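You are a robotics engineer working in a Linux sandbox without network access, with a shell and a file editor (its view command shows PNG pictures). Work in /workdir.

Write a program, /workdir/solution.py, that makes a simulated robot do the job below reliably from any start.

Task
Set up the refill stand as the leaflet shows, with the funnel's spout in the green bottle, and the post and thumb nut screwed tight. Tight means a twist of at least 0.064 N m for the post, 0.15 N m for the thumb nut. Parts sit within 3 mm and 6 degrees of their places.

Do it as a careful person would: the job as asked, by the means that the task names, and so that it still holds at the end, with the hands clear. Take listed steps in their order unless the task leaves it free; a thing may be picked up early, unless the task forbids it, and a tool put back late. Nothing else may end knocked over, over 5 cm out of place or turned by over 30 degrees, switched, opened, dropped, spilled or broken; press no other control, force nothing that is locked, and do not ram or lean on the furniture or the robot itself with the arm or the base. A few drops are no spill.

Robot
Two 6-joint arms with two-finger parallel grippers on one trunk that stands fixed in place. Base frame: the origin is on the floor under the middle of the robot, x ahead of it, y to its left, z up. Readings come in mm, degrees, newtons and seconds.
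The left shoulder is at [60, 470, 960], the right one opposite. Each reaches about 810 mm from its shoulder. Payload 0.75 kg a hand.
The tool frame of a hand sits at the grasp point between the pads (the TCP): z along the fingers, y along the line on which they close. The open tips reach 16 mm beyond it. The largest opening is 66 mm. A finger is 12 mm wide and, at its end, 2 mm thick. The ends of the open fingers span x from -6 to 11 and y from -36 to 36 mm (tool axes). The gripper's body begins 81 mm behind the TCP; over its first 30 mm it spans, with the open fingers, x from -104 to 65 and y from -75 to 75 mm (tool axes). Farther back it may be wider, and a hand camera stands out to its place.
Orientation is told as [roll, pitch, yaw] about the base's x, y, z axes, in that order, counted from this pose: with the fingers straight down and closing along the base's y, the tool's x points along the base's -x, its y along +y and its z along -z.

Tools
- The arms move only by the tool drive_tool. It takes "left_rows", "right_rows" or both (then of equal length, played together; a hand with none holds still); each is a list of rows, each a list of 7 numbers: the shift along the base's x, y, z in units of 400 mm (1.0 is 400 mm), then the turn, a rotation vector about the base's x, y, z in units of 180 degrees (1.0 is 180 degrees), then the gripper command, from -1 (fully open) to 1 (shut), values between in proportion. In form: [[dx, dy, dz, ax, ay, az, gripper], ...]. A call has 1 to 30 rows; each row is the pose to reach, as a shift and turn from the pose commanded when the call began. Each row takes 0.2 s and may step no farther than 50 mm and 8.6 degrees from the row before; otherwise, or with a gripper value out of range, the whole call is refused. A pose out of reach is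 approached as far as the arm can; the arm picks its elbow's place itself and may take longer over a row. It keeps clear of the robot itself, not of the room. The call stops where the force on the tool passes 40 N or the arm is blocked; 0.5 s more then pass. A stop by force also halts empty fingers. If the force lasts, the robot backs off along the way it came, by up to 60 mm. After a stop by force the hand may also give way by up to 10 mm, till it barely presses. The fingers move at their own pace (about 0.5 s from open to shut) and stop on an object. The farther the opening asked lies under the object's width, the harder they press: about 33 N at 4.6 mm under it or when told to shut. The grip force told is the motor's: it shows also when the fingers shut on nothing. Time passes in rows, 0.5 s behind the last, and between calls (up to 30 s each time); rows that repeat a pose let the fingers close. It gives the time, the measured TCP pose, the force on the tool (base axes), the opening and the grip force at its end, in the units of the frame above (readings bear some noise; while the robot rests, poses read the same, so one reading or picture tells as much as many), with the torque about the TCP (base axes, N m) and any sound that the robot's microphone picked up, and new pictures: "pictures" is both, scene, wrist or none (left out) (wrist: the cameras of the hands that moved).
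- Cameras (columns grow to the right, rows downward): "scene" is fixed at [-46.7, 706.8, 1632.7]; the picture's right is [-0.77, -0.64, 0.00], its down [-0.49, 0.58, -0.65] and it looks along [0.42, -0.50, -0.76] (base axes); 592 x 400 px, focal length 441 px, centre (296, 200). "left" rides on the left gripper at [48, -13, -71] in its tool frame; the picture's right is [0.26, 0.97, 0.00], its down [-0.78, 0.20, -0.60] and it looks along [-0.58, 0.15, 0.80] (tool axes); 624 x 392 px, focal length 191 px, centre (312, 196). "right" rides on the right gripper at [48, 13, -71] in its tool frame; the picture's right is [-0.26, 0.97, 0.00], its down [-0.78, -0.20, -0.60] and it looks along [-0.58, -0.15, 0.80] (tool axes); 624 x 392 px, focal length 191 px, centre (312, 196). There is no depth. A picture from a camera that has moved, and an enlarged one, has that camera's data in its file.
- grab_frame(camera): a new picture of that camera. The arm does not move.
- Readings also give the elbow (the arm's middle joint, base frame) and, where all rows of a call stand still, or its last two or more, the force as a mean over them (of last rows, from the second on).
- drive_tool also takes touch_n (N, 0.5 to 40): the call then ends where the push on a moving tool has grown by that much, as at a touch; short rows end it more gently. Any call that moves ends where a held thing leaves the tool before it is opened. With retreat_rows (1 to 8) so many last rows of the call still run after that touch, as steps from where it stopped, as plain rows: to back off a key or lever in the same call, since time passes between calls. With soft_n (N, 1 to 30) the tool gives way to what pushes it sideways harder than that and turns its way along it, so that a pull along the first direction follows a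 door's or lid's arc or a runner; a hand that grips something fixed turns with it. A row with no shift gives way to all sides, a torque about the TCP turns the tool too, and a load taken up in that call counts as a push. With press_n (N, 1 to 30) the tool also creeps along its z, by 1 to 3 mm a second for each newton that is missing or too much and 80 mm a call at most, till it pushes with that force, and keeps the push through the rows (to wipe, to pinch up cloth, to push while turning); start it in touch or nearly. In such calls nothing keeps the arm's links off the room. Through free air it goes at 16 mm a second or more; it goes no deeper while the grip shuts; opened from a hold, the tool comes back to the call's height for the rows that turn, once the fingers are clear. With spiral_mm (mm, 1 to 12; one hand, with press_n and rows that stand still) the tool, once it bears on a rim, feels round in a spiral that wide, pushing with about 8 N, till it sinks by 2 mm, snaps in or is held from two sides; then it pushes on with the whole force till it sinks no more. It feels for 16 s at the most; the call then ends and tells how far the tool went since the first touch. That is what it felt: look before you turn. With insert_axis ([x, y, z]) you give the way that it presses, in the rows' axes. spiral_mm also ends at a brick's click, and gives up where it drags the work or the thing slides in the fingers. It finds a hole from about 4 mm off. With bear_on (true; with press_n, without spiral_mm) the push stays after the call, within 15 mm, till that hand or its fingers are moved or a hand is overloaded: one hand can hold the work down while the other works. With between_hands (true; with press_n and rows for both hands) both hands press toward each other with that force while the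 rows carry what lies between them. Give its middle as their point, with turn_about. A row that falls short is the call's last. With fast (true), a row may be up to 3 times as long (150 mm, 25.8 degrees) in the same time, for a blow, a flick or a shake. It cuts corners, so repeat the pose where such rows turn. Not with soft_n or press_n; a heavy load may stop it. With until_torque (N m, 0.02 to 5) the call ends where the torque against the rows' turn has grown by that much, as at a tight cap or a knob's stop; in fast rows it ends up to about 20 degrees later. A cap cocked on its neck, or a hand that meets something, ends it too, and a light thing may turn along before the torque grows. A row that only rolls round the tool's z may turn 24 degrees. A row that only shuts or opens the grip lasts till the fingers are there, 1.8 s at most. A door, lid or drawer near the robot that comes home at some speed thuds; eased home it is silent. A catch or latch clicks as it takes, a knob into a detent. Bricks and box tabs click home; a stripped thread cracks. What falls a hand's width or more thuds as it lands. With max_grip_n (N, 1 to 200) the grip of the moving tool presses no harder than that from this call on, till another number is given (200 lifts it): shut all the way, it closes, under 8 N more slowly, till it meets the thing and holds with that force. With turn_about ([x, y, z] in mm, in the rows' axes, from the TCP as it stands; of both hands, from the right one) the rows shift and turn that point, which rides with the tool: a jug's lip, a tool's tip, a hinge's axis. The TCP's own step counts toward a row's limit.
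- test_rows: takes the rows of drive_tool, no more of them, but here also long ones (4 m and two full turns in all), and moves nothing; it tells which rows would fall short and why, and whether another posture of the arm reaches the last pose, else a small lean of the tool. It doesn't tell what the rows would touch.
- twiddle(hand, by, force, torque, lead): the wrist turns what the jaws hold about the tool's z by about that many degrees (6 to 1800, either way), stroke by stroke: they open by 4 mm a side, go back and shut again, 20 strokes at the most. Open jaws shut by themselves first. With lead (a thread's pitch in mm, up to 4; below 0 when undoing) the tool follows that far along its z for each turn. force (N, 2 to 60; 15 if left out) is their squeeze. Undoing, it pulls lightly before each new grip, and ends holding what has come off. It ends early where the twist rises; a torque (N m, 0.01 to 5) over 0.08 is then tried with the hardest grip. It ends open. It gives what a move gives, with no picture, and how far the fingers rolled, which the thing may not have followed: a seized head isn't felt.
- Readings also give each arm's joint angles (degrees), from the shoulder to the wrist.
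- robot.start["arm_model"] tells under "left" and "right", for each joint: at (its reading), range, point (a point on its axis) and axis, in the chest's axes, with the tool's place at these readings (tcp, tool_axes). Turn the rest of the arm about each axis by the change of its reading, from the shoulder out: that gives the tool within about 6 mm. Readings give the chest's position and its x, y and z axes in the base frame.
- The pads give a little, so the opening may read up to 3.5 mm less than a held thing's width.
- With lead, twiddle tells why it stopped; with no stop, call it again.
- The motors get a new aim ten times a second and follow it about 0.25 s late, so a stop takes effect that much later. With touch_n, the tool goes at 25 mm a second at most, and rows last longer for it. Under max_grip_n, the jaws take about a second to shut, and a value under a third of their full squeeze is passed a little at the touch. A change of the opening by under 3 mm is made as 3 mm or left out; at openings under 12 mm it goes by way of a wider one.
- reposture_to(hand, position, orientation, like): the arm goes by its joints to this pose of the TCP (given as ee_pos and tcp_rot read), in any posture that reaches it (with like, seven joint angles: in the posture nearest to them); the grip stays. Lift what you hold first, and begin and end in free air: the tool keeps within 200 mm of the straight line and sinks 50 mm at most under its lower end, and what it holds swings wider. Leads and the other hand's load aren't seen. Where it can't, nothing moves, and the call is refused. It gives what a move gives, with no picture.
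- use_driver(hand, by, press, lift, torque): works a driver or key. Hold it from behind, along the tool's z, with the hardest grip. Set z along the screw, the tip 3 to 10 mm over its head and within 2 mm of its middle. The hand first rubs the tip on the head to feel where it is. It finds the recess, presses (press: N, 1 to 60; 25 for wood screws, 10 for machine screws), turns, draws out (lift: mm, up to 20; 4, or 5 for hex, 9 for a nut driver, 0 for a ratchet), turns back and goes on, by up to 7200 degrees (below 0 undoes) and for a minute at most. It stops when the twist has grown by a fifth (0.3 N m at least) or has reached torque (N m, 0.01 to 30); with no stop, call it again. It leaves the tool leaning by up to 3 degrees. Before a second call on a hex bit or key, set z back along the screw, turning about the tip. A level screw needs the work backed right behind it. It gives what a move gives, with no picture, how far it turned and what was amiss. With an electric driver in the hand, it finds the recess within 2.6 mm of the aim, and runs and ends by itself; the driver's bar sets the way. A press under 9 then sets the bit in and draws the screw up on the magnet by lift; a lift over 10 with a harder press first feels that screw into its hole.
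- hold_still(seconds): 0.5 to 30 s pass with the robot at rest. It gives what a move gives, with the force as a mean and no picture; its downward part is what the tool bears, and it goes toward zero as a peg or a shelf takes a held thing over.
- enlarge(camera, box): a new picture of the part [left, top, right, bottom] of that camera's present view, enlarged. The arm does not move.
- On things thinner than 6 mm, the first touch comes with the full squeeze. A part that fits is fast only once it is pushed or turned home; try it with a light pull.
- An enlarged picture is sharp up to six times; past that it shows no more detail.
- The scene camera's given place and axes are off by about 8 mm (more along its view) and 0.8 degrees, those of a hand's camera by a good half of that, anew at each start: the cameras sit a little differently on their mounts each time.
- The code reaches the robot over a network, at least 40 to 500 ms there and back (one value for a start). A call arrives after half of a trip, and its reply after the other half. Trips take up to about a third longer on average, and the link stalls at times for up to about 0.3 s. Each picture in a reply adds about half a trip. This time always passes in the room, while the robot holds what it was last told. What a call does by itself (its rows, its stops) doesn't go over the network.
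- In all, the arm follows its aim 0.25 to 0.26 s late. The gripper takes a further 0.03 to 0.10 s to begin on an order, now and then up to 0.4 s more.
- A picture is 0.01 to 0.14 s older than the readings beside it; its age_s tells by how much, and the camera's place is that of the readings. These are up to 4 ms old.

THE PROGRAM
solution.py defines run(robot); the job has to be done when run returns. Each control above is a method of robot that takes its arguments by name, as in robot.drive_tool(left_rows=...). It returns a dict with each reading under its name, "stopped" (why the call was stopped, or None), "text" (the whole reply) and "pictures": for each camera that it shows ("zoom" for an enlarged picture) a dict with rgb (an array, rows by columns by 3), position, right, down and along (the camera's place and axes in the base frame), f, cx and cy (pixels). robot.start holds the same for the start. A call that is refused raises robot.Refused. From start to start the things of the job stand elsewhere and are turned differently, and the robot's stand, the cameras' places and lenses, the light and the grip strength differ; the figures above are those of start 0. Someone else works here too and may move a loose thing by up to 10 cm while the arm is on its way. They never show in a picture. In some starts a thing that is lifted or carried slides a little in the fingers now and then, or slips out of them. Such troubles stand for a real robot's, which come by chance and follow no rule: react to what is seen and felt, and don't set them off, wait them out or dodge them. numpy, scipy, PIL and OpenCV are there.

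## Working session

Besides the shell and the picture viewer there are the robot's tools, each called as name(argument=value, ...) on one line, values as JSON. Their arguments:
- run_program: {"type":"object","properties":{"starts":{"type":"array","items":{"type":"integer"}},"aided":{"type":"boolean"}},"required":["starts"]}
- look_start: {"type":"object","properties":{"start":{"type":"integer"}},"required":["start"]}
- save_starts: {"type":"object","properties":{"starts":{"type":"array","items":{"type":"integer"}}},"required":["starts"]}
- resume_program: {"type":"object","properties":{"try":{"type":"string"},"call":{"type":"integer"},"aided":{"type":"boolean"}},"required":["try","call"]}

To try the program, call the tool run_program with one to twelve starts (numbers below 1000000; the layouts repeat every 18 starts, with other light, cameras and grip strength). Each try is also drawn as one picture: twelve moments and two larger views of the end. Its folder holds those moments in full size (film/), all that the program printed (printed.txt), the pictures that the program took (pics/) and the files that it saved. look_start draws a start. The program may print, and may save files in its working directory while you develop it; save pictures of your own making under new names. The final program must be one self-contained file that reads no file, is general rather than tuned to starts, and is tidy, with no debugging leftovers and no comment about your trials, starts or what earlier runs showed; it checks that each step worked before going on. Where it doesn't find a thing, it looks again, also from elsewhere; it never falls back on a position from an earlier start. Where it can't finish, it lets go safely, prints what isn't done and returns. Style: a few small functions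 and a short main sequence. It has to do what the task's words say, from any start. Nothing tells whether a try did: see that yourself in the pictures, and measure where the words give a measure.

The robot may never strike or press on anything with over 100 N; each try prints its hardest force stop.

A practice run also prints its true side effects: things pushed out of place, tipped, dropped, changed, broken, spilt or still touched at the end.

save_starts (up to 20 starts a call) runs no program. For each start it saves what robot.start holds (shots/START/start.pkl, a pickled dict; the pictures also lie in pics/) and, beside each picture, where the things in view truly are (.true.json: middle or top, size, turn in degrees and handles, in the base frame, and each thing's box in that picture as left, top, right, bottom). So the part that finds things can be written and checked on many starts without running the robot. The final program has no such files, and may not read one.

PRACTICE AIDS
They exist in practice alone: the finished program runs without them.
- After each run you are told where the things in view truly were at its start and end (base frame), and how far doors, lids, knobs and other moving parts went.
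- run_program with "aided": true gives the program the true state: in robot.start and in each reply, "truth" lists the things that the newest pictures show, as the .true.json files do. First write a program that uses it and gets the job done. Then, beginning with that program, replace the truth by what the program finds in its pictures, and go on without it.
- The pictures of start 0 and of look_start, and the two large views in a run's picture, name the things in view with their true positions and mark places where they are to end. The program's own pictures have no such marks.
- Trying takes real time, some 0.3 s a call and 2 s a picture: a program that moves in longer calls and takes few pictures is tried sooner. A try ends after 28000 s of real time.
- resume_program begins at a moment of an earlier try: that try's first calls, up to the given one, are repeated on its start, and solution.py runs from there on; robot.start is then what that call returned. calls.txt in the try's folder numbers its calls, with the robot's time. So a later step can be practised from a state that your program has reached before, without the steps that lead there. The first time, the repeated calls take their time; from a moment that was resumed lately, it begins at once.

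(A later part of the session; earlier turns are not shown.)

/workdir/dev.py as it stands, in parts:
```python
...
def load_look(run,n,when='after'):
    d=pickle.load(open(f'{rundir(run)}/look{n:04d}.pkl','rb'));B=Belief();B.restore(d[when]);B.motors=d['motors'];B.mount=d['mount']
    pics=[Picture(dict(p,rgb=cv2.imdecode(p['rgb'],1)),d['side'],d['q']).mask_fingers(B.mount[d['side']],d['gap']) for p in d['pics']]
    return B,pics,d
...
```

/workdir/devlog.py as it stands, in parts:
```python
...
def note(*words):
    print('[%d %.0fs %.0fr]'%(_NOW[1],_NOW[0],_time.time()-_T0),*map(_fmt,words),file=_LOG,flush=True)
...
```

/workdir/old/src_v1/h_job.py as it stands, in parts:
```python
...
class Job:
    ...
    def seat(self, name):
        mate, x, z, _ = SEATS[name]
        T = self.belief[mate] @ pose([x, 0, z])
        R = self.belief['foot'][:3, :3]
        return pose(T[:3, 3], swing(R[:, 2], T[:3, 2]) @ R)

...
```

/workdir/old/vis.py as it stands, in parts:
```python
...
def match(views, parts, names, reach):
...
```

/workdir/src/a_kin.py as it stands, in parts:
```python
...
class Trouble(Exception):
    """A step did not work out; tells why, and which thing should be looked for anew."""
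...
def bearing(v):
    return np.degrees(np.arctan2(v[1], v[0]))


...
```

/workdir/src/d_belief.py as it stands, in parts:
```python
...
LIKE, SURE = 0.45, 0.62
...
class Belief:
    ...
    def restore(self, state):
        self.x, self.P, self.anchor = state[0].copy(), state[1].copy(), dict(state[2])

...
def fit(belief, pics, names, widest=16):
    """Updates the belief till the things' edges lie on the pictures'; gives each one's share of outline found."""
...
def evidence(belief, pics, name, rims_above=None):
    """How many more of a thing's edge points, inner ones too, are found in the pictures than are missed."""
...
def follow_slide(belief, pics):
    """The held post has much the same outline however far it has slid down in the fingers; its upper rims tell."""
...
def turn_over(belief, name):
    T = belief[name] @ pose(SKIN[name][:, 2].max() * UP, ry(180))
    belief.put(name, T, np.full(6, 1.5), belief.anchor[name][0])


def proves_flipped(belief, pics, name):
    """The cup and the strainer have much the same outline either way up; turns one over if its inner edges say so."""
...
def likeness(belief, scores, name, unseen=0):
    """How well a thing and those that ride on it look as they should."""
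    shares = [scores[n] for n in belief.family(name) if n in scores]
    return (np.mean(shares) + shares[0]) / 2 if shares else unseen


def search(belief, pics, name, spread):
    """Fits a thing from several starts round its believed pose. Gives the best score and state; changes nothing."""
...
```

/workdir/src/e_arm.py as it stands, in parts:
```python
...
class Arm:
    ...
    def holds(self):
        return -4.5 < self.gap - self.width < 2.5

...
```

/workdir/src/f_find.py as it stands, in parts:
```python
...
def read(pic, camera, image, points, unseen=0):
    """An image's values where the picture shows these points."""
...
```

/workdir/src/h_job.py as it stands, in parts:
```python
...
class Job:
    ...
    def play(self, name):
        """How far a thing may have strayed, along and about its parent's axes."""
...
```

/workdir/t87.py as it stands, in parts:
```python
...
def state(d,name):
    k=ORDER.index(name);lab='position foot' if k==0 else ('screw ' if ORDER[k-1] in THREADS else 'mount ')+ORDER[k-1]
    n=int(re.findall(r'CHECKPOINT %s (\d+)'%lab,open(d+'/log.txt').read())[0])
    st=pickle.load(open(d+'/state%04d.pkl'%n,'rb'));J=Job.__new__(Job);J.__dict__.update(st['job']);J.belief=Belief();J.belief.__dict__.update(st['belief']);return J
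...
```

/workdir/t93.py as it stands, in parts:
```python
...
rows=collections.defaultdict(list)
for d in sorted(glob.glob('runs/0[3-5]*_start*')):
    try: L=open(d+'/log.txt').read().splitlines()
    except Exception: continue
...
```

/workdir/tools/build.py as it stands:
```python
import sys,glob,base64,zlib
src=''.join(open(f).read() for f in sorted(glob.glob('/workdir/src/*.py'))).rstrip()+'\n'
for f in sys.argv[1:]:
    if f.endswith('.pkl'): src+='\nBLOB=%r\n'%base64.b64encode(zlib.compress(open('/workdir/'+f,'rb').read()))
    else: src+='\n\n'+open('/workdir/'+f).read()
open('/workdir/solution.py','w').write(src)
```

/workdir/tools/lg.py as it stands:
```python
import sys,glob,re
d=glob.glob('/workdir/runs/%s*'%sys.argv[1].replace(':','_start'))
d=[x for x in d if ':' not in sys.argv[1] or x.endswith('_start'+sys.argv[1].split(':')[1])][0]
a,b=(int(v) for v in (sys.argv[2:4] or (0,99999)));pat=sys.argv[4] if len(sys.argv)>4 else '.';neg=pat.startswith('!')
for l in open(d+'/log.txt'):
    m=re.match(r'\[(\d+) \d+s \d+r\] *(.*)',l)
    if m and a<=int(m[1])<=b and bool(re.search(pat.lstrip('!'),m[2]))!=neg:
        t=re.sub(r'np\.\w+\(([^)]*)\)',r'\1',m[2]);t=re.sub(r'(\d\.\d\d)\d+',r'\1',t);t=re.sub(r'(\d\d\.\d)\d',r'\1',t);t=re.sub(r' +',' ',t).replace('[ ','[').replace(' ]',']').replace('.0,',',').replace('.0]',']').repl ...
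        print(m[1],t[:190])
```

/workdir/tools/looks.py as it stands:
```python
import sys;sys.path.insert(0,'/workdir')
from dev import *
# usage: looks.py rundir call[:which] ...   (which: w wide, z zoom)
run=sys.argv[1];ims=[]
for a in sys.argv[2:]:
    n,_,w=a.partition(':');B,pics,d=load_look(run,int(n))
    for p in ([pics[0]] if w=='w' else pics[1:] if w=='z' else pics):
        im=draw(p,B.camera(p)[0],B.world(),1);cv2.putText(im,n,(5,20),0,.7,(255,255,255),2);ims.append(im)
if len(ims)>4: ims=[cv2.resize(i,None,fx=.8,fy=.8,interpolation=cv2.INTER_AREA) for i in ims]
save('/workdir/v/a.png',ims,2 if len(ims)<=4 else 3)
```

View /workdir/v/a.png

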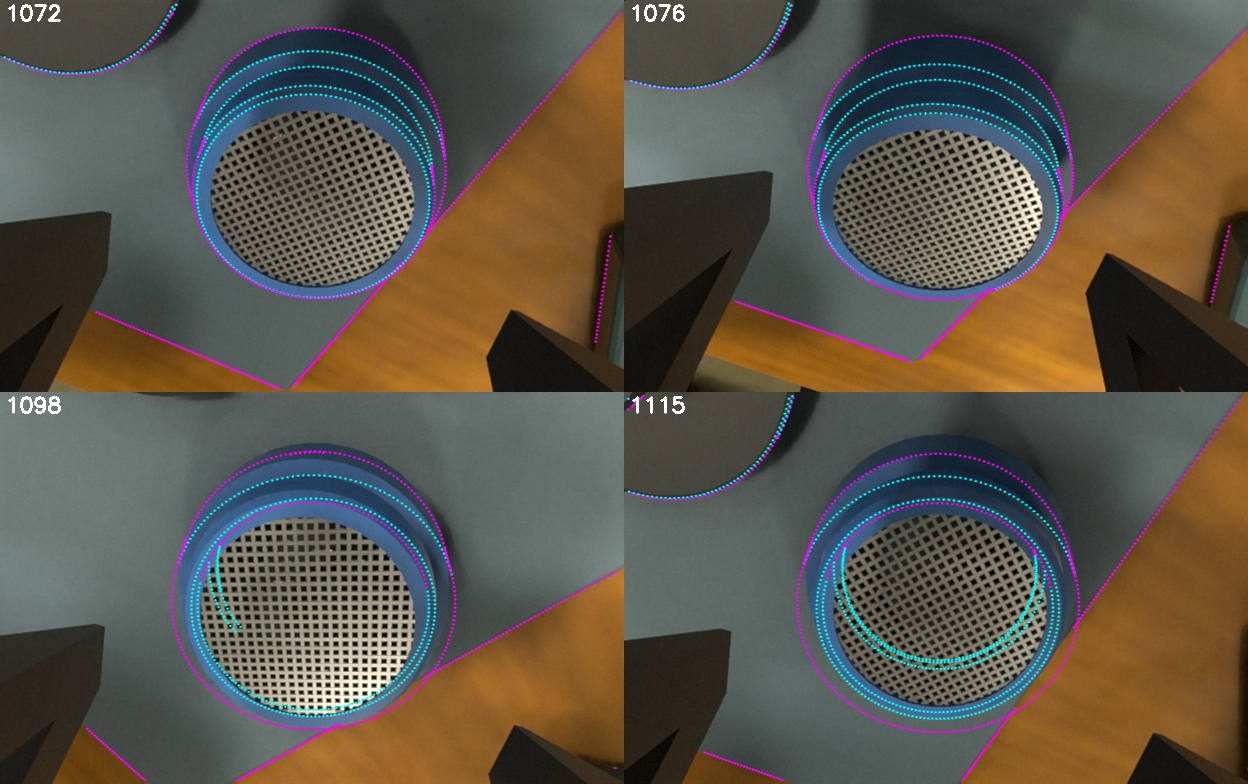

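```bash
cd /workdir; grep -l "other way up" runs/*/printed.txt | tr '\n' ' '; echo; cat src/e_arm.py | sed -n 1,211p | grep -n -A12 "def holds"; cat dev.py | head -60; python3 tools/lg.py 059:154 0 99999 'plan|find|FLIP|post err|TROUBLE|DROP|slide' | awk '/DROPPING post/{p=1} p' | head -30
```

```text
runs/059_start161/printed.txt 
150:    def holds(self):
151-        return -4.5 < self.gap - self.width < 2.5
152-
153-    def let_go(self, gap=None):
154-        """Opens the fingers and draws them back."""
155-        self.fingers(gap or opening(self.width))
156-        self.held = None
157-        self.line(backed(self.tool, 50), mm=12)
158-
159-    def roll(self, to, move=np.zeros(3), **options):
160-        """Turns the last joint to this angle, while the tool shifts by move; false if it was stopped."""
161-        by = to - inverse(self.side, self.sent)[5]
162-        shares = np.linspace(0, 1, int(abs(by) / 23) + 2)[1:]
import pickle,sys,json,glob,time
for _f in sorted(glob.glob('/workdir/src/*.py')): exec(compile(open(_f).read(),_f,'exec'))
np.set_printoptions(precision=2,suppress=True,linewidth=170)
SH={'stand foot':'foot','spacer sleeve':'sleeve','ring arm':'ring arm','bottle cup':'cup','refill bottle':'bottle','funnel lid':'lid','thumb nut':'thumb nut','post board':'post board','funnel board':'funnel board','funnel':'funnel','post':'post','strainer':'strainer','refill stand leaflet':'leaflet'}
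def truth_pose(t):
    if 'leaflet' in t['name']:
        R=rz(t['yaw']+90);return pose(np.r_[t['centre'][:2],750]+R@[-94,0,0],R@ry(29))
    R=rz(t['yaw']);off=np.array([43.5 if t['name']=='ring arm' else 0,0,t['size'][2]/2])
    p=np.array(t['centre'])-R@off
    if not t['tilt']: p[2]=t['foot_top_z'][0]
    return pose(p,R)
def draw(pic,cam,world,sc=2,names=None):
    im=cv2.resize(pic.rgb,None,fx=sc,fy=sc,interpolation=cv2.INTER_CUBIC)
    for n in names or world:
        e,_=visible_edges(pic,cam,n,world)
        for uv,o in zip(pic.pixels(apply(inv(cam)@world[n],e[:,:3])),e[:,9]):
            cv2.circle(im,tuple(((uv+.5)*sc*16-8).round().astype(int).tolist()),10,(255,0,255) if o else (0,255,255),-1,cv2.LINE_AA,4)
    return im
def save(path,ims,cols=2):
    h=max(i.shape[0] for i in ims);w=max(i.shape[1] for i in ims)
    M=np.zeros((h*((len(ims)+cols-1)//cols),w*cols,3),np.uint8)
    for k,i in enumerate(ims): M[k//cols*h:k//cols*h+i.shape[0],k%cols*w:k%cols*w+i.shape[1]]=i
    cv2.imwrite(path,M[...,::-1])
def loadpic(f):
    d=json.load(open(f[:-4]+'.json'));d['rgb']=cv2.imread(f)[...,::-1].copy();return Picture(d)
SURVEY=(18,20,22,23,24,26,29,31,33,34)
def survey_log(s): return pickle.load(open(f'/workdir/runs/013_start{s}/log.pkl','rb'))
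def layout(s):
    TR={}
    for f in glob.glob(f'/workdir/shots/{s%18}/pics/*.true.json'):
        d=json.load(open(f));d=d if isinstance(d,list) else d.get('things') or list(d.values())[0]
        for t in d:
            if t['name'] in SH and 'size' in t: TR[SH[t['name']]]=t
    return TR
def rundir(run): return sorted(glob.glob(f'/workdir/runs/{run.replace(":","_start")}*'),key=len)[0]
def load_look(run,n,when='after'):
    d=pickle.load(open(f'{rundir(run)}/look{n:04d}.pkl','rb'));B=Belief();B.restore(d[when]);B.motors=d['motors'];B.mount=d['mount']
    pics=[Picture(dict(p,rgb=cv2.imdecode(p['rgb'],1)),d['side'],d['q']).mask_fingers(B.mount[d['side']],d['gap']) for p in d['pics']]
    return B,pics,d
def load_views(f):
    d=pickle.load(open(f,'rb'))
    return d,[Picture(dict(p,rgb=cv2.imdecode(p['rgb'],1)),d['side'],p['q']).mask_fingers(d['mount'][d['side']],d['gap']) for p in d['pics']]
def ideal(s,parts=True):
    B=Belief();TR=layout(s)
    for n,t in TR.items():
        if n in BOARDS+('leaflet',) or parts: B.put(n,truth_pose(t),[1]*6)
    for side in SHOULDER: B.motors[side]=inverse(side,parking(side))
    return B
def seat_of(B,name):
    mate,x,z,_=SEATS[name];return B[mate]@pose([x,0,z])
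def ideal(s,parts=True):
    B=Belief();TR=layout(s)
    if s%18==0: TR['funnel board']=dict(name='funnel board',centre=[440,185,781],yaw=-90,size=[210,210,62],tilt=0,foot_top_z=[750])
    for n,t in TR.items():
        if n in BOARDS+('leaflet',) or parts: B.put(n,truth_pose(t),[1]*6)
    for side in SHOULDER: B.motors[side]=inverse(side,parking(side))
    return B
116 DROPPING post 1 7 [403.0 -203.9 943.5]
120 TROUBLE the right arm stopped: faked slip None
137 find post 0.55
152 find post 0.72
152 post err [-2.5 2.81 1.49] tilt 90.0/90 yaw -143.4/36.0 [444, -240, 762] @ 152
152 plan post (36.4, 'right') 90.0 12 None
168 slide 4.29 0.00
172 slide 2.69 0.00
176 slide 3.28 0.00
189 slide 3.84 0.00
193 slide 3.87 0.00
200 slide 4.05 0.00
204 slide 4.08 0.00
212 slide 3.75 0.00
216 slide 3.84 0.00
228 slide 3.97 0.00
232 slide 4.07 0.00
244 slide 4.06 0.00
248 slide 4.00 0.00
255 slide 3.86 0.00
259 slide 3.72 0.00
271 slide 3.13 0.00
275 slide 3.13 0.00
283 slide 3.83 0.00
283 TROUBLE the post does not go in None
291 slide 3.39 0.00
295 slide 3.45 0.00
303 slide 3.93 0.00
307 slide 4.01 0.00
316 slide 4.12 0.00
```

```bash
cd /workdir; export OMP_NUM_THREADS=1; nproc; cat > t94.py <<'E'
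from dev import *
import re,multiprocessing as mp
jobs=[]
for d in sorted(glob.glob('runs/0[3-5]*_start*')):
    try: L=open(d+'/log.txt').read().splitlines()
    except Exception: continue
    for l in L:
        m=re.match(r'\[(\d+) \d+s \d+r\] *aside by post ',l)
        if m: jobs.append((d[5:].replace('_start',':'),int(m[1])))
def one(j):
    try: B,pics,d=load_look(*j)
    except Exception as e: return None
    if 'post' not in B or abs(B['post'][2,2])>0.9: return None
    t=d['truth'].get('post');out=[]
    for rep in range(2):
        st=B.state();e0=evidence(B,pics,'post')
        turn_over(B,'post');sc=fit(B,pics,['post'],3).get('post',0);e1=evidence(B,pics,'post')
        out.append((round(e0,1),round(e1,1),round(sc,2)))
    return j,round(bearing(B['post'][:,0])),t and (t['yaw'],t['tilt']),out
with mp.Pool(4) as p:
    for r in p.imap(one,jobs):
        if r: print(re.sub(r'np\.\w+\(([^)]*)\)',r'\1',str(r)))
E
python3 t94.py
```

```text
1
(('050:149', 130), -81, (-88.0, 90), [(11.4, -8.5, 0.48), (-8.5, 22.6, 0.63)])
(('050:149', 135), -91, (-88.0, 90), [(6.2, 55.9, 0.65), (55.9, 51.7, 0.7)])
(('050:149', 163), -83, (-88.0, 90), [(-33.7, 0.6, 0.51), (0.6, 29.3, 0.73)])
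(('050:149', 167), -89, (-88.0, 90), [(31.5, 47.9, 0.65), (47.9, 44.2, 0.67)])
(('050:149', 249), -81, (-88.0, 90), [(4.5, 13.9, 0.54), (13.9, 55.0, 0.72)])
(('050:149', 253), -83, (-88.0, 90), [(39.9, 29.6, 0.59), (29.6, 62.3, 0.7)])
(('050:149', 275), -79, (-88.0, 90), [(-4.3, 1.2, 0.51), (1.2, 35.6, 0.67)])
(('050:149', 280), -80, (-88.0, 90), [(29.4, 17.3, 0.56), (17.3, 33.3, 0.62)])
(('050:149', 317), -81, (-88.0, 90), [(17.7, 18.0, 0.57), (18.0, 56.9, 0.72)])
(('050:149', 321), -83, (-88.0, 90), [(35.3, 28.5, 0.6), (28.5, 60.7, 0.69)])
(('050:149', 342), -53, (-88.0, 90), [(2.5, -4.3, 0.49), (-4.3, 32.8, 0.67)])
(('050:149', 347), -100, (-88.0, 90), [(6.0, 27.7, 0.59), (27.7, 43.6, 0.67)])
(('050:149', 373), -72, (-87.0, 90), [(-7.5, -2.5, 0.5), (-2.5, 29.7, 0.66)])
(('050:149', 380), -94, (-87.0, 90), [(38.0, 50.2, 0.64), (50.2, 49.0, 0.69)])
(('050:149', 436), 149, (172.0, 95), [(-8.3, 4.8, 0.53), (4.8, 32.1, 0.62)])
(('050:149', 442), 153, (172.0, 95), [(28.3, 30.8, 0.58), (30.8, 41.3, 0.62)])
(('051:149', 131), -73, (-88.0, 90), [(23.9, 7.4, 0.55), (7.4, 50.4, 0.71)])
(('051:149', 135), -81, (-88.0, 90), [(47.5, 35.0, 0.61), (35.0, 64.1, 0.72)])
(('056:146', 254), 80, (-79.0, 63), [(-112.1, -58.5, 0.26), (-58.5, -61.1, 0.28)])
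(('056:152', 87), -167, (13.0, 90), [(61.4, 19.4, 0.58), (19.4, 63.7, 0.7)])
(('056:152', 93), -167, (13.0, 90), [(65.9, 21.2, 0.57), (21.2, 78.1, 0.71)])
(('058:146', 143), -58, (-85.0, 63), [(67.9, 52.0, 0.7), (52.0, 82.7, 0.77)])
(('058:146', 148), -56, (-85.0, 63), [(91.0, 60.0, 0.69), (60.0, 98.4, 0.79)])
(('059:154', 157), -140, (36.0, 90), [(17.0, -0.2, 0.53), (-0.2, 39.6, 0.75)])
(('059:154', 161), -140, (36.0, 90), [(36.4, 1.0, 0.55), (1.0, 41.5, 0.65)])
(('059:154', 460), -141, (36.0, 90), [(2.4, -17.1, 0.45), (-17.1, 1.7, 0.51)])
(('059:154', 465), -142, (36.0, 90), [(-13.8, -12.2, 0.45), (-12.2, -2.0, 0.5)])
```

```bash
cd /workdir; export OMP_NUM_THREADS=1; python3 tools/lg.py 059:154 152 290 'plan|in hand|lined|seen|down|place|aside \[' | head -70; python3 tools/looks.py 059:154 161:z 168:z 176:w 189:w 189:z 204:w 2>&1 | tail -3
```

```text
152 aside [412.8 -230.3 756.2] (36.4, 'right')
152 plan post (36.4, 'right') 90.0 12 None
168 in hand [87.0 0.28 17.] [-1. -0. -0.] 11.2
168 place 5.85
184 lined up 1.00 [-0.1 0.48 47.8] 0.70 [0. 0. 0.]
185 down [-1.45 1.33 47.6] [-2.4, -2.1, 6.7] 1
186 down [-1.34 1.34 47.4] [0.4, 1.7, 12.1] 2
189 seen [-0.11 0.82 48.3] 0.95
196 lined up 1.00 [1.09 0.29 48.5] 0.07 [1.1 0. 0.]
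197 down [-0.61 1.11 48.5] [-3.5, -5.7, 8.3] 1
200 seen [0.17 0.07 48.8] 0.57
207 lined up 1.00 [-0.92 1.17 48.6] 1.09 [-0.89 0.83 0.]
208 down [-0.49 0.65 48.2] [-2.1, -3.8, 6.6] 1
209 down [-0.62 0.87 48.1] [-0.7, 0.9, 8.3] 2
212 seen [-1.32 1.67 48.3] 1.79
224 lined up 1.00 [0.63 0.49 48.8] 0.05 [0.04 -0.34 0.]
225 down [-3.08 1.82 48.9] [-3.9, -4.6, 8.5] 1
228 seen [-2.67 0.53 49] 0.70
240 lined up 1.00 [1.33 -0.69 48.3] 1.27 [1.91 -0.71 0.]
241 down [-1.22 0.95 48.3] [-4, -5.1, 7.2] 1
244 seen [0.11 -0.77 48.3] 1.14
251 lined up 1.00 [-1.72 -0.29 48] 0.41 [-1.53 -0.21 0.]
252 down [-0.36 0.16 47.9] [-2.3, -3.4, 7.9] 1
255 seen [-1.66 -0.05 47.6] 0.70
266 lined up 1.00 [-0.06 -0.55 47.3] 0.38 [-0.37 -0.18 0.]
267 down [-1.94 1.23 46.8] [-3.8, -4.2, 5.1] 1
268 down [-1.32 1.39 46.6] [-0.2, 1.3, 7.2] 2
271 seen [-1.88 0.97 46.6] 0.51
279 lined up 1.00 [0.54 -0.93 47.5] 0.58 [0.95 -0.86 0.]
280 down [-0.9 0.69 47.3] [-3.5, -3.4, 8.9] 1
283 seen [0.62 -0.63 46.9] 1.04
287 place 8.13
287 place 8.13
```

View /workdir/v/a.png

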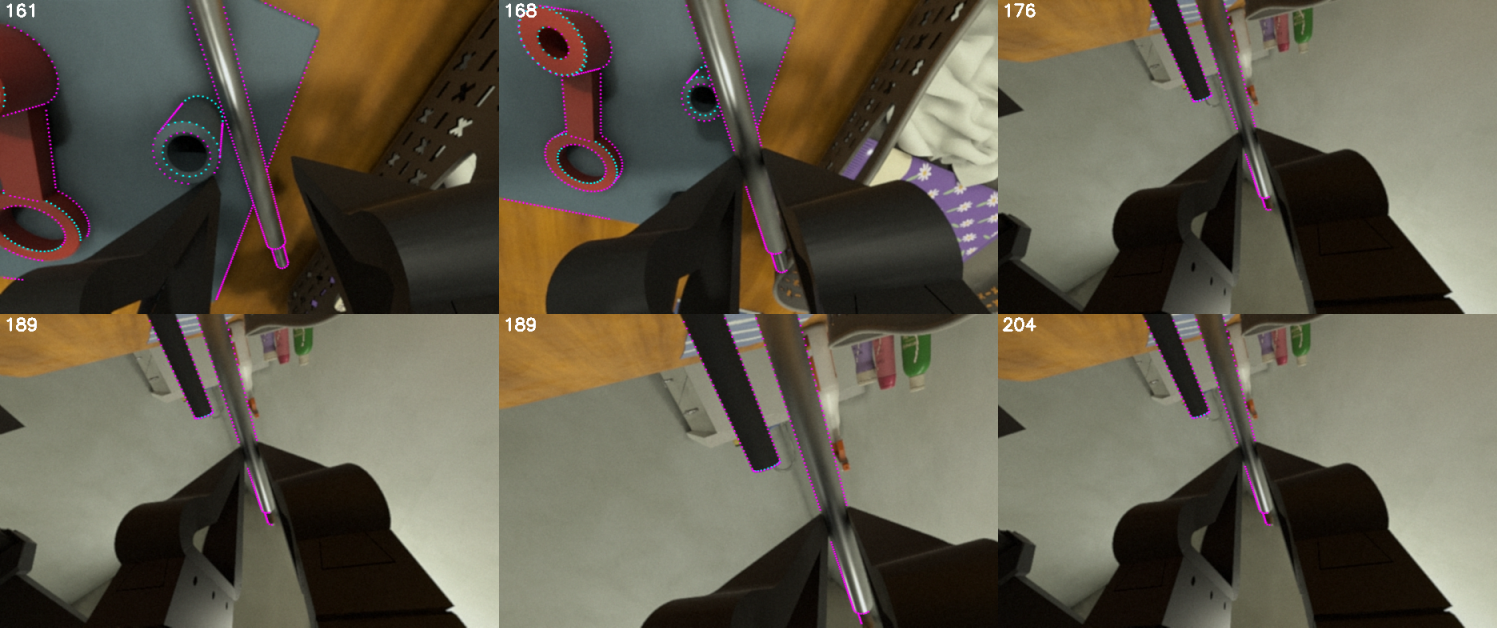

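```bash
cd /workdir; grep -h -E "plan (post|sleeve|bottle|funnel|cup|strainer|lid|thumb nut|ring arm) " runs/0[45]*/log.txt | sed -E 's/^\[[^]]*\] *//; s/\(np.float64\([0-9.]*\), //; s/\([0-9.]*, //' | awk '{$1="";print}' | sed -E "s/\)//" | sort | uniq -c | awk '{ if ($0 ~ / (75|90|60)\.00 /) print}'; for r in 051:149 056:152 058:146; do echo $r; python3 tools/lg.py $r 0 99999 'plan post|in hand|TROUBLE|sits post' | head -12; done; sed -n 1,60p src/a_kin.py | grep -n -A6 "def aim"
```

```text
      3  bottle 'left' 60.00 38 None
      5  bottle 'right' 60.00 38 None
      4  funnel 'left' 60.00 58 None
      8  funnel 'left' 75.00 58 None
      9  funnel 'left' 90.00 58 None
      1  post 'left' 60.00 12 None
      1  post 'left' 75.00 12 None
     10  post 'right' 60.00 12 None
      4  post 'right' 75.00 12 None
     11  post 'right' 90.00 12 None
      1  ring arm 'right' 75.00 28 None
      2  ring arm 'right' 90.00 11.30 None
      8  sleeve 'left' 60.00 22 relay
      1  sleeve 'left' 75.00 22 None
      1  sleeve 'right' 90.00 22 None
      6  thumb nut 'left' 60.00 28 relay
      3  thumb nut 'right' 60.00 28 None
051:149
126 sits post [35.9 -96.2 5.28] 89.7 173.1
126 plan post (17.6, 'right') 60.0 12 None
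142 in hand [-89.0 -0.67 66.4] [0.87 0.01 -0.49] 11.0
166 sits post [-0.98 -0.61 0.33] 0.10 -138.9
056:152
43 sits post [-121.9 108.1 -15.2] 0.61 149.3
43 plan post (5.65, 'right') 0.00 12 None
60 in hand [2.14 0.99 119.4] [0. -0.01 -1.] 10.9
65 TROUBLE the right arm stopped: faked slip None
82 sits post [-87.0 61.7 6.37] 90.0 61.5
82 plan post (16.2, 'right') 60.0 12 None
100 in hand [74.2 0.54 54.5] [-0.87 -0.01 -0.49] 10.9
122 sits post [-1.34 0.21 1.02] 0.38 -9.47
274 in hand [1.66 -0.76 113.7] [0. 0.01 -1.] 20.7
353 in hand [-6.36 -0.04 23.3] [0.49 0. -0.87] 56.8
358 TROUBLE the left arm stopped: faked slip None
393 in hand [2.43 0.01 26.5] [-0. -0. -1.] 57.1
058:146
138 sits post [-36.0 29.4 -7.06] 64.2 135.2
138 plan post (10.4, 'right') 60.0 12 None
155 in hand [92.7 -0.3 67.8] [-0.86 0. -0.51] 11.0
245 sits post [1.96 0.57 2.01] 1.28 152.8
```

```bash
cd /workdir; cat > e.py <<'E'
from tools.sub import sub
sub('g_plan',"""LEANS, seat.drop + 15):
        yield own,""","""LEANS, seat.drop + 15):
        if name == 'post' and grasps[0][2, 0] < -0.9:  # the camera would look away from the seat
            costs[:] = np.inf
        yield own,""")
sub('g_plan',"'strainer': [(19, 58), (4, 52)]","'strainer': [(19, 58), (8, 58)]")
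sub('h','''    def see(self, arm, name, place=None):
        """Looks, and insists that the thing and the foot are about where they are believed to be."""
''','''    def confirms(self, arm, scores, name):
        """Whether a hand's last look bears out where a thing is believed to be, or shows it close by."""
        score = likeness(self.belief, scores, name, name == 'foot')
        if score < SURE:
            again, state = search(self.belief, arm.pics, name, self.play(name))
            note('again', name, again)
            if again > max(SURE if score > LIKE else 0.55, score + 0.06):
                self.belief.restore(state)
                return True
        return score >= LIKE or name == arm.held and arm.holds()

    def see(self, arm, name, place=None):
        """Looks, and insists that the thing and the foot are about where they are believed to be."""
''')
sub('h','''        for n in {name: 0, 'foot': 0} if place is not None else [name]:
            score = likeness(belief, scores, n, n == 'foot')
            if score < SURE:
                again, state = search(belief, arm.pics, n, self.play(n))
                note('again', n, again)
                if again > max(SURE if score > LIKE else 0.55, score + 0.06):
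                    belief.restore(state)
                elif score < LIKE and not (n == arm.held and arm.holds()):
                    raise Trouble('the %s is not where it was' % n, n)
        if arm.held == 'post':
            follow_slide(belief, arm.pics)
        if place is None and proves_flipped(belief, arm.pics, name):
            raise Trouble('the %s is the other way up' % name, name)
''','''        watched = [name] if place is None or name == 'foot' else [name, 'foot']
        missing = next((n for n in watched if not self.confirms(arm, scores, n)), None)
        if place is None and proves_flipped(belief, arm.pics, name):
            raise Trouble('the %s is the other way up' % name, 'plan')
        if missing:
            raise Trouble('the %s is not where it was' % missing, missing)
        if arm.held == 'post':
            follow_slide(belief, arm.pics)
''')
E
python3 e.py; grep -n -B1 -A8 "class Trouble" src/*.py; grep -n "SURE *=\|LIKE *=\|SURE, LIKE\|LIKE, SURE" src/*.py; ls runs/059_start154/state* runs/059_start161/state10*; python3 tools/build.py devlog.py runs/059_start161/state1053.pkl
```

```text
src/a_kin.py-18-
src/a_kin.py:19:class Trouble(Exception):
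src/a_kin.py-20-    """A step did not work out; tells why, and which thing should be looked for anew."""
src/a_kin.py-21-
src/a_kin.py-22-    def __init__(self, why, about=None):
src/a_kin.py-23-        super().__init__(why)
src/a_kin.py-24-        self.about = about
src/a_kin.py-25-
src/a_kin.py-26-
src/a_kin.py-27-# ---------------------------------------------------------------- poses and the arms' kinematics
src/d_belief.py:3:LIKE, SURE = 0.45, 0.62
runs/059_start154/state0041.pkl
runs/059_start154/state0097.pkl
runs/059_start154/state0121.pkl
runs/059_start154/state0284.pkl
runs/059_start154/state0414.pkl
runs/059_start154/state0441.pkl
runs/059_start154/state0552.pkl
runs/059_start154/state0567.pkl
runs/059_start154/state0582.pkl
runs/059_start154/state0583.pkl
runs/059_start154/state0596.pkl
runs/059_start154/state0597.pkl
runs/059_start154/state0610.pkl
runs/059_start154/state0611.pkl
runs/059_start154/state0624.pkl
runs/059_start154/state0625.pkl
runs/059_start154/state0638.pkl
runs/059_start154/state0639.pkl
runs/059_start154/state0652.pkl
runs/059_start154/state0653.pkl
runs/059_start154/state0666.pkl
runs/059_start154/state0667.pkl
runs/059_start154/state0680.pkl
runs/059_start154/state0681.pkl
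runs/059_start154/state0694.pkl
runs/059_start161/state1030.pkl
runs/059_start161/state1053.pkl
runs/059_start161/state1081.pkl
runs/059_start161/state1099.pkl
```

```bash
cd /workdir; sed -i "s/is the other way up' % name, 'plan')/is the other way up' % name, 'nothing')/" src/h_job.py; python3 tools/build.py devlog.py runs/059_start161/state1053.pkl
```

```text
(no output)
```

resume_program(try="runs/059_start161", call=1053, aided=true)

```text
start 161: the program ran to its end; ended at 1811 s after 147 calls; force stops 0; side effects: none; picture: runs/060_start161/film.png
truly, at the start (base frame, mm): stand foot middle [436.0, -14.0, 765.0], turned -23.0 degrees; spacer sleeve middle [448.0, -311.0, 815.0], turned -99.0 degrees; ring arm middle [315.0, -341.0, 770.0], turned -29.0 degrees; bottle cup middle [323.0, 316.0, 768.0], turned 81.0 degrees; refill bottle middle [459.0, 305.0, 802.0], turned -105.0 degrees; funnel middle [507.0, 165.0, 770.0], turned -106.0 degrees; strainer middle [352.0, 115.0, 766.0], turned 110.0 degrees; funnel lid middle [378.0, 225.0, 770.0], turned -88.0 degrees; post middle [464.0, -213.0, 839.0], turned -99.0 degrees; thumb nut middle [512.0, -189.0, 762.0], turned -86.0 degrees; post board middle [392.0, -247.0, 775.0], turned -99.0 degrees; funnel board middle [382.0, 225.0, 781.0], turned -88.0 degrees; refill stand leaflet middle [692.0, 123.0, 883.0], turned -91.0 degrees; crumpled wet wipe middle [644.0, -176.0, 762.0], its own corners [[578.0, -137.0, 778.0], [610.0, -213.0, 753.0], [680.0, -230.0, 770.0], [669.0, -133.0, 753.0]], 54% lying open
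truly, at the end (base frame, mm): stand foot middle [361.0, -15.0, 765.0], turned 45.0 degrees; spacer sleeve middle [326.0, -50.0, 825.0], turned 71.0 degrees; ring arm middle [356.0, -20.0, 899.0], turned 45.0 degrees; bottle cup middle [380.0, 6.0, 772.0], turned -80.0 degrees; refill bottle middle [380.0, 6.0, 810.0], turned 54.0 degrees; funnel middle [382.0, 4.0, 886.0], turned -150.0 degrees; strainer middle [382.0, 4.0, 928.0], turned -112.0 degrees; funnel lid middle [382.0, 4.0, 946.0], turned 180.0 degrees; post middle [326.0, -50.0, 849.0], turned -154.0 degrees; thumb nut middle [326.0, -50.0, 921.0], turned 128.0 degrees; post board middle [392.0, -247.0, 775.0], turned -99.0 degrees; funnel board middle [382.0, 225.0, 781.0], turned -88.0 degrees
The stand is set up.
```

```bash
cd /workdir; python3 tools/lg.py 060:161 0 99999 'plan|FLIP|TROUBLE|sits' | head -20; echo "STEPS[:] = STEPS[:STEPS.index(('screw', 'post')) + 1]" > exp5.py; python3 tools/build.py devlog.py runs/059_start154/state0121.pkl exp5.py
```

```text
1069 FLIPPED strainer -13.9 20.7
1069 sits strainer [-145.2 45.6 -135.2] 175.9 -98.1
1069 plan strainer (8.09, 'right') 10.0 58 relay
1069 plan strainer (7.40, 'left') 165.0 58 None
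1140 sits strainer [0.29 0.59 0.45] 0.59 -2.20
1141 sits lid [-210.2 70.0 -175.7] 0.31 59.6
1141 plan lid (11.2, 'left') 10.0 18 None
1187 sits lid [-0.06 -0.02 0.29] 0.55 -31.0
```

resume_program(try="runs/059_start154", call=121, aided=true)

```text
start 154: the program ran to its end; ended at 868 s after 338 calls; force stops 0; side effects: none; picture: runs/061_start154/film.png
truly, at the start (base frame, mm): stand foot middle [343.0, -21.0, 765.0], turned 15.0 degrees; spacer sleeve middle [421.0, -332.0, 815.0], turned -87.0 degrees; ring arm middle [345.0, -280.0, 771.0], turned -87.0 degrees; bottle cup middle [249.0, 330.0, 768.0], turned -94.0 degrees; refill bottle middle [352.0, 340.0, 802.0], turned -177.0 degrees; funnel middle [415.0, 158.0, 792.0], turned -30.0 degrees; strainer middle [294.0, 185.0, 766.0], turned -35.0 degrees; funnel lid middle [308.0, 268.0, 770.0], turned -94.0 degrees; post middle [416.0, -232.0, 839.0], turned -87.0 degrees; thumb nut middle [275.0, -214.0, 763.0], turned -10.0 degrees; post board middle [353.0, -280.0, 775.0], turned -87.0 degrees; funnel board middle [312.0, 267.0, 781.0], turned -94.0 degrees; refill stand leaflet middle [597.0, 216.0, 883.0], turned -93.0 degrees; crumpled wet wipe middle [594.0, -176.0, 762.0], its own corners [[528.0, -137.0, 778.0], [560.0, -213.0, 753.0], [630.0, -230.0, 770.0], [619.0, -133.0, 753.0]], 54% lying open; fresh wet wipe middle [640.0, -291.0, 760.0], its own corners [[564.0, -272.0, 760.0], [565.0, -310.0, 760.0], [715.0, -310.0, 760.0], [714.0, -272.0, 760.0]], 65% lying open; pack of wet wipes middle [640.0, -292.0, 759.0]
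truly, at the end (base frame, mm): stand foot middle [334.0, -27.0, 765.0], turned 46.0 degrees; spacer sleeve middle [415.0, -337.0, 815.0], turned -88.0 degrees; ring arm middle [341.0, -284.0, 771.0], turned -88.0 degrees; bottle cup middle [249.0, 330.0, 768.0], turned -94.0 degrees; refill bottle middle [352.0, 340.0, 802.0], turned -177.0 degrees; funnel lid middle [308.0, 268.0, 770.0], turned -94.0 degrees; post middle [299.0, -63.0, 849.0], turned 135.0 degrees; thumb nut middle [272.0, -216.0, 763.0], turned -11.0 degrees; funnel board middle [312.0, 267.0, 781.0], turned -94.0 degrees; post board middle [349.0, -284.0, 775.0], turned -88.0 degrees
truly, parts that move: spray bottle trigger turns from 0 (shut) to 20 (open) degrees: -0 at the start, -0 to -0 on the way, -0 at the end
Trying again: the post is not where it was.
Trying again: the post is not found.
The stand is set up.
```

```bash
cd /workdir; python3 tools/lg.py 061:154 0 99999 'plan|FLIP|TROUBLE|sits|in hand|seen|aside \[' | head -50
```

```text
138 sits post [-198.4 -561.3 -17.5] 62.7 44.0
138 plan post (5.83, 'right') 0.00 12 None
143 TROUBLE the post is not where it was post
190 TROUBLE the post is not found post
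204 sits post [-20.0 -146.1 -2.32] 93.6 53.0
204 aside [412.8 -229.9 756.2] None
204 plan post (8.86, 'left') 60.0 12 relay
204 plan post (8.10, 'right') 90.0 12 None
226 in hand [88.5 0.45 13.7] [-1. -0.01 -0.02] 11.2
250 in hand [95.7 0.43 66.2] [-0.88 0. -0.48] 11.2
266 seen [-2.74 -3.66 11.6] 1.71
285 seen [1.48 2.38 12.5] 7.25
305 seen [0.82 1.96 2.7] 3.03
311 sits post [-0.16 -0.08 2.45] 0.79 29.5
```

```bash
cd /workdir; python3 tools/final.py; cp -r src old/src_v12; cp solution.py old/final_v12.py; python3 -c "import solution; print(solution.run)"; diff old/final_v11.py solution.py | grep -c '^[<>]'; grep -n -i -E "debug|truth|start [0-9]|run [0-9]|pickle|open\(" solution.py
```

```text
2053 lines 102748 chars
<function run at 0x7efbfc167c40>
107
```

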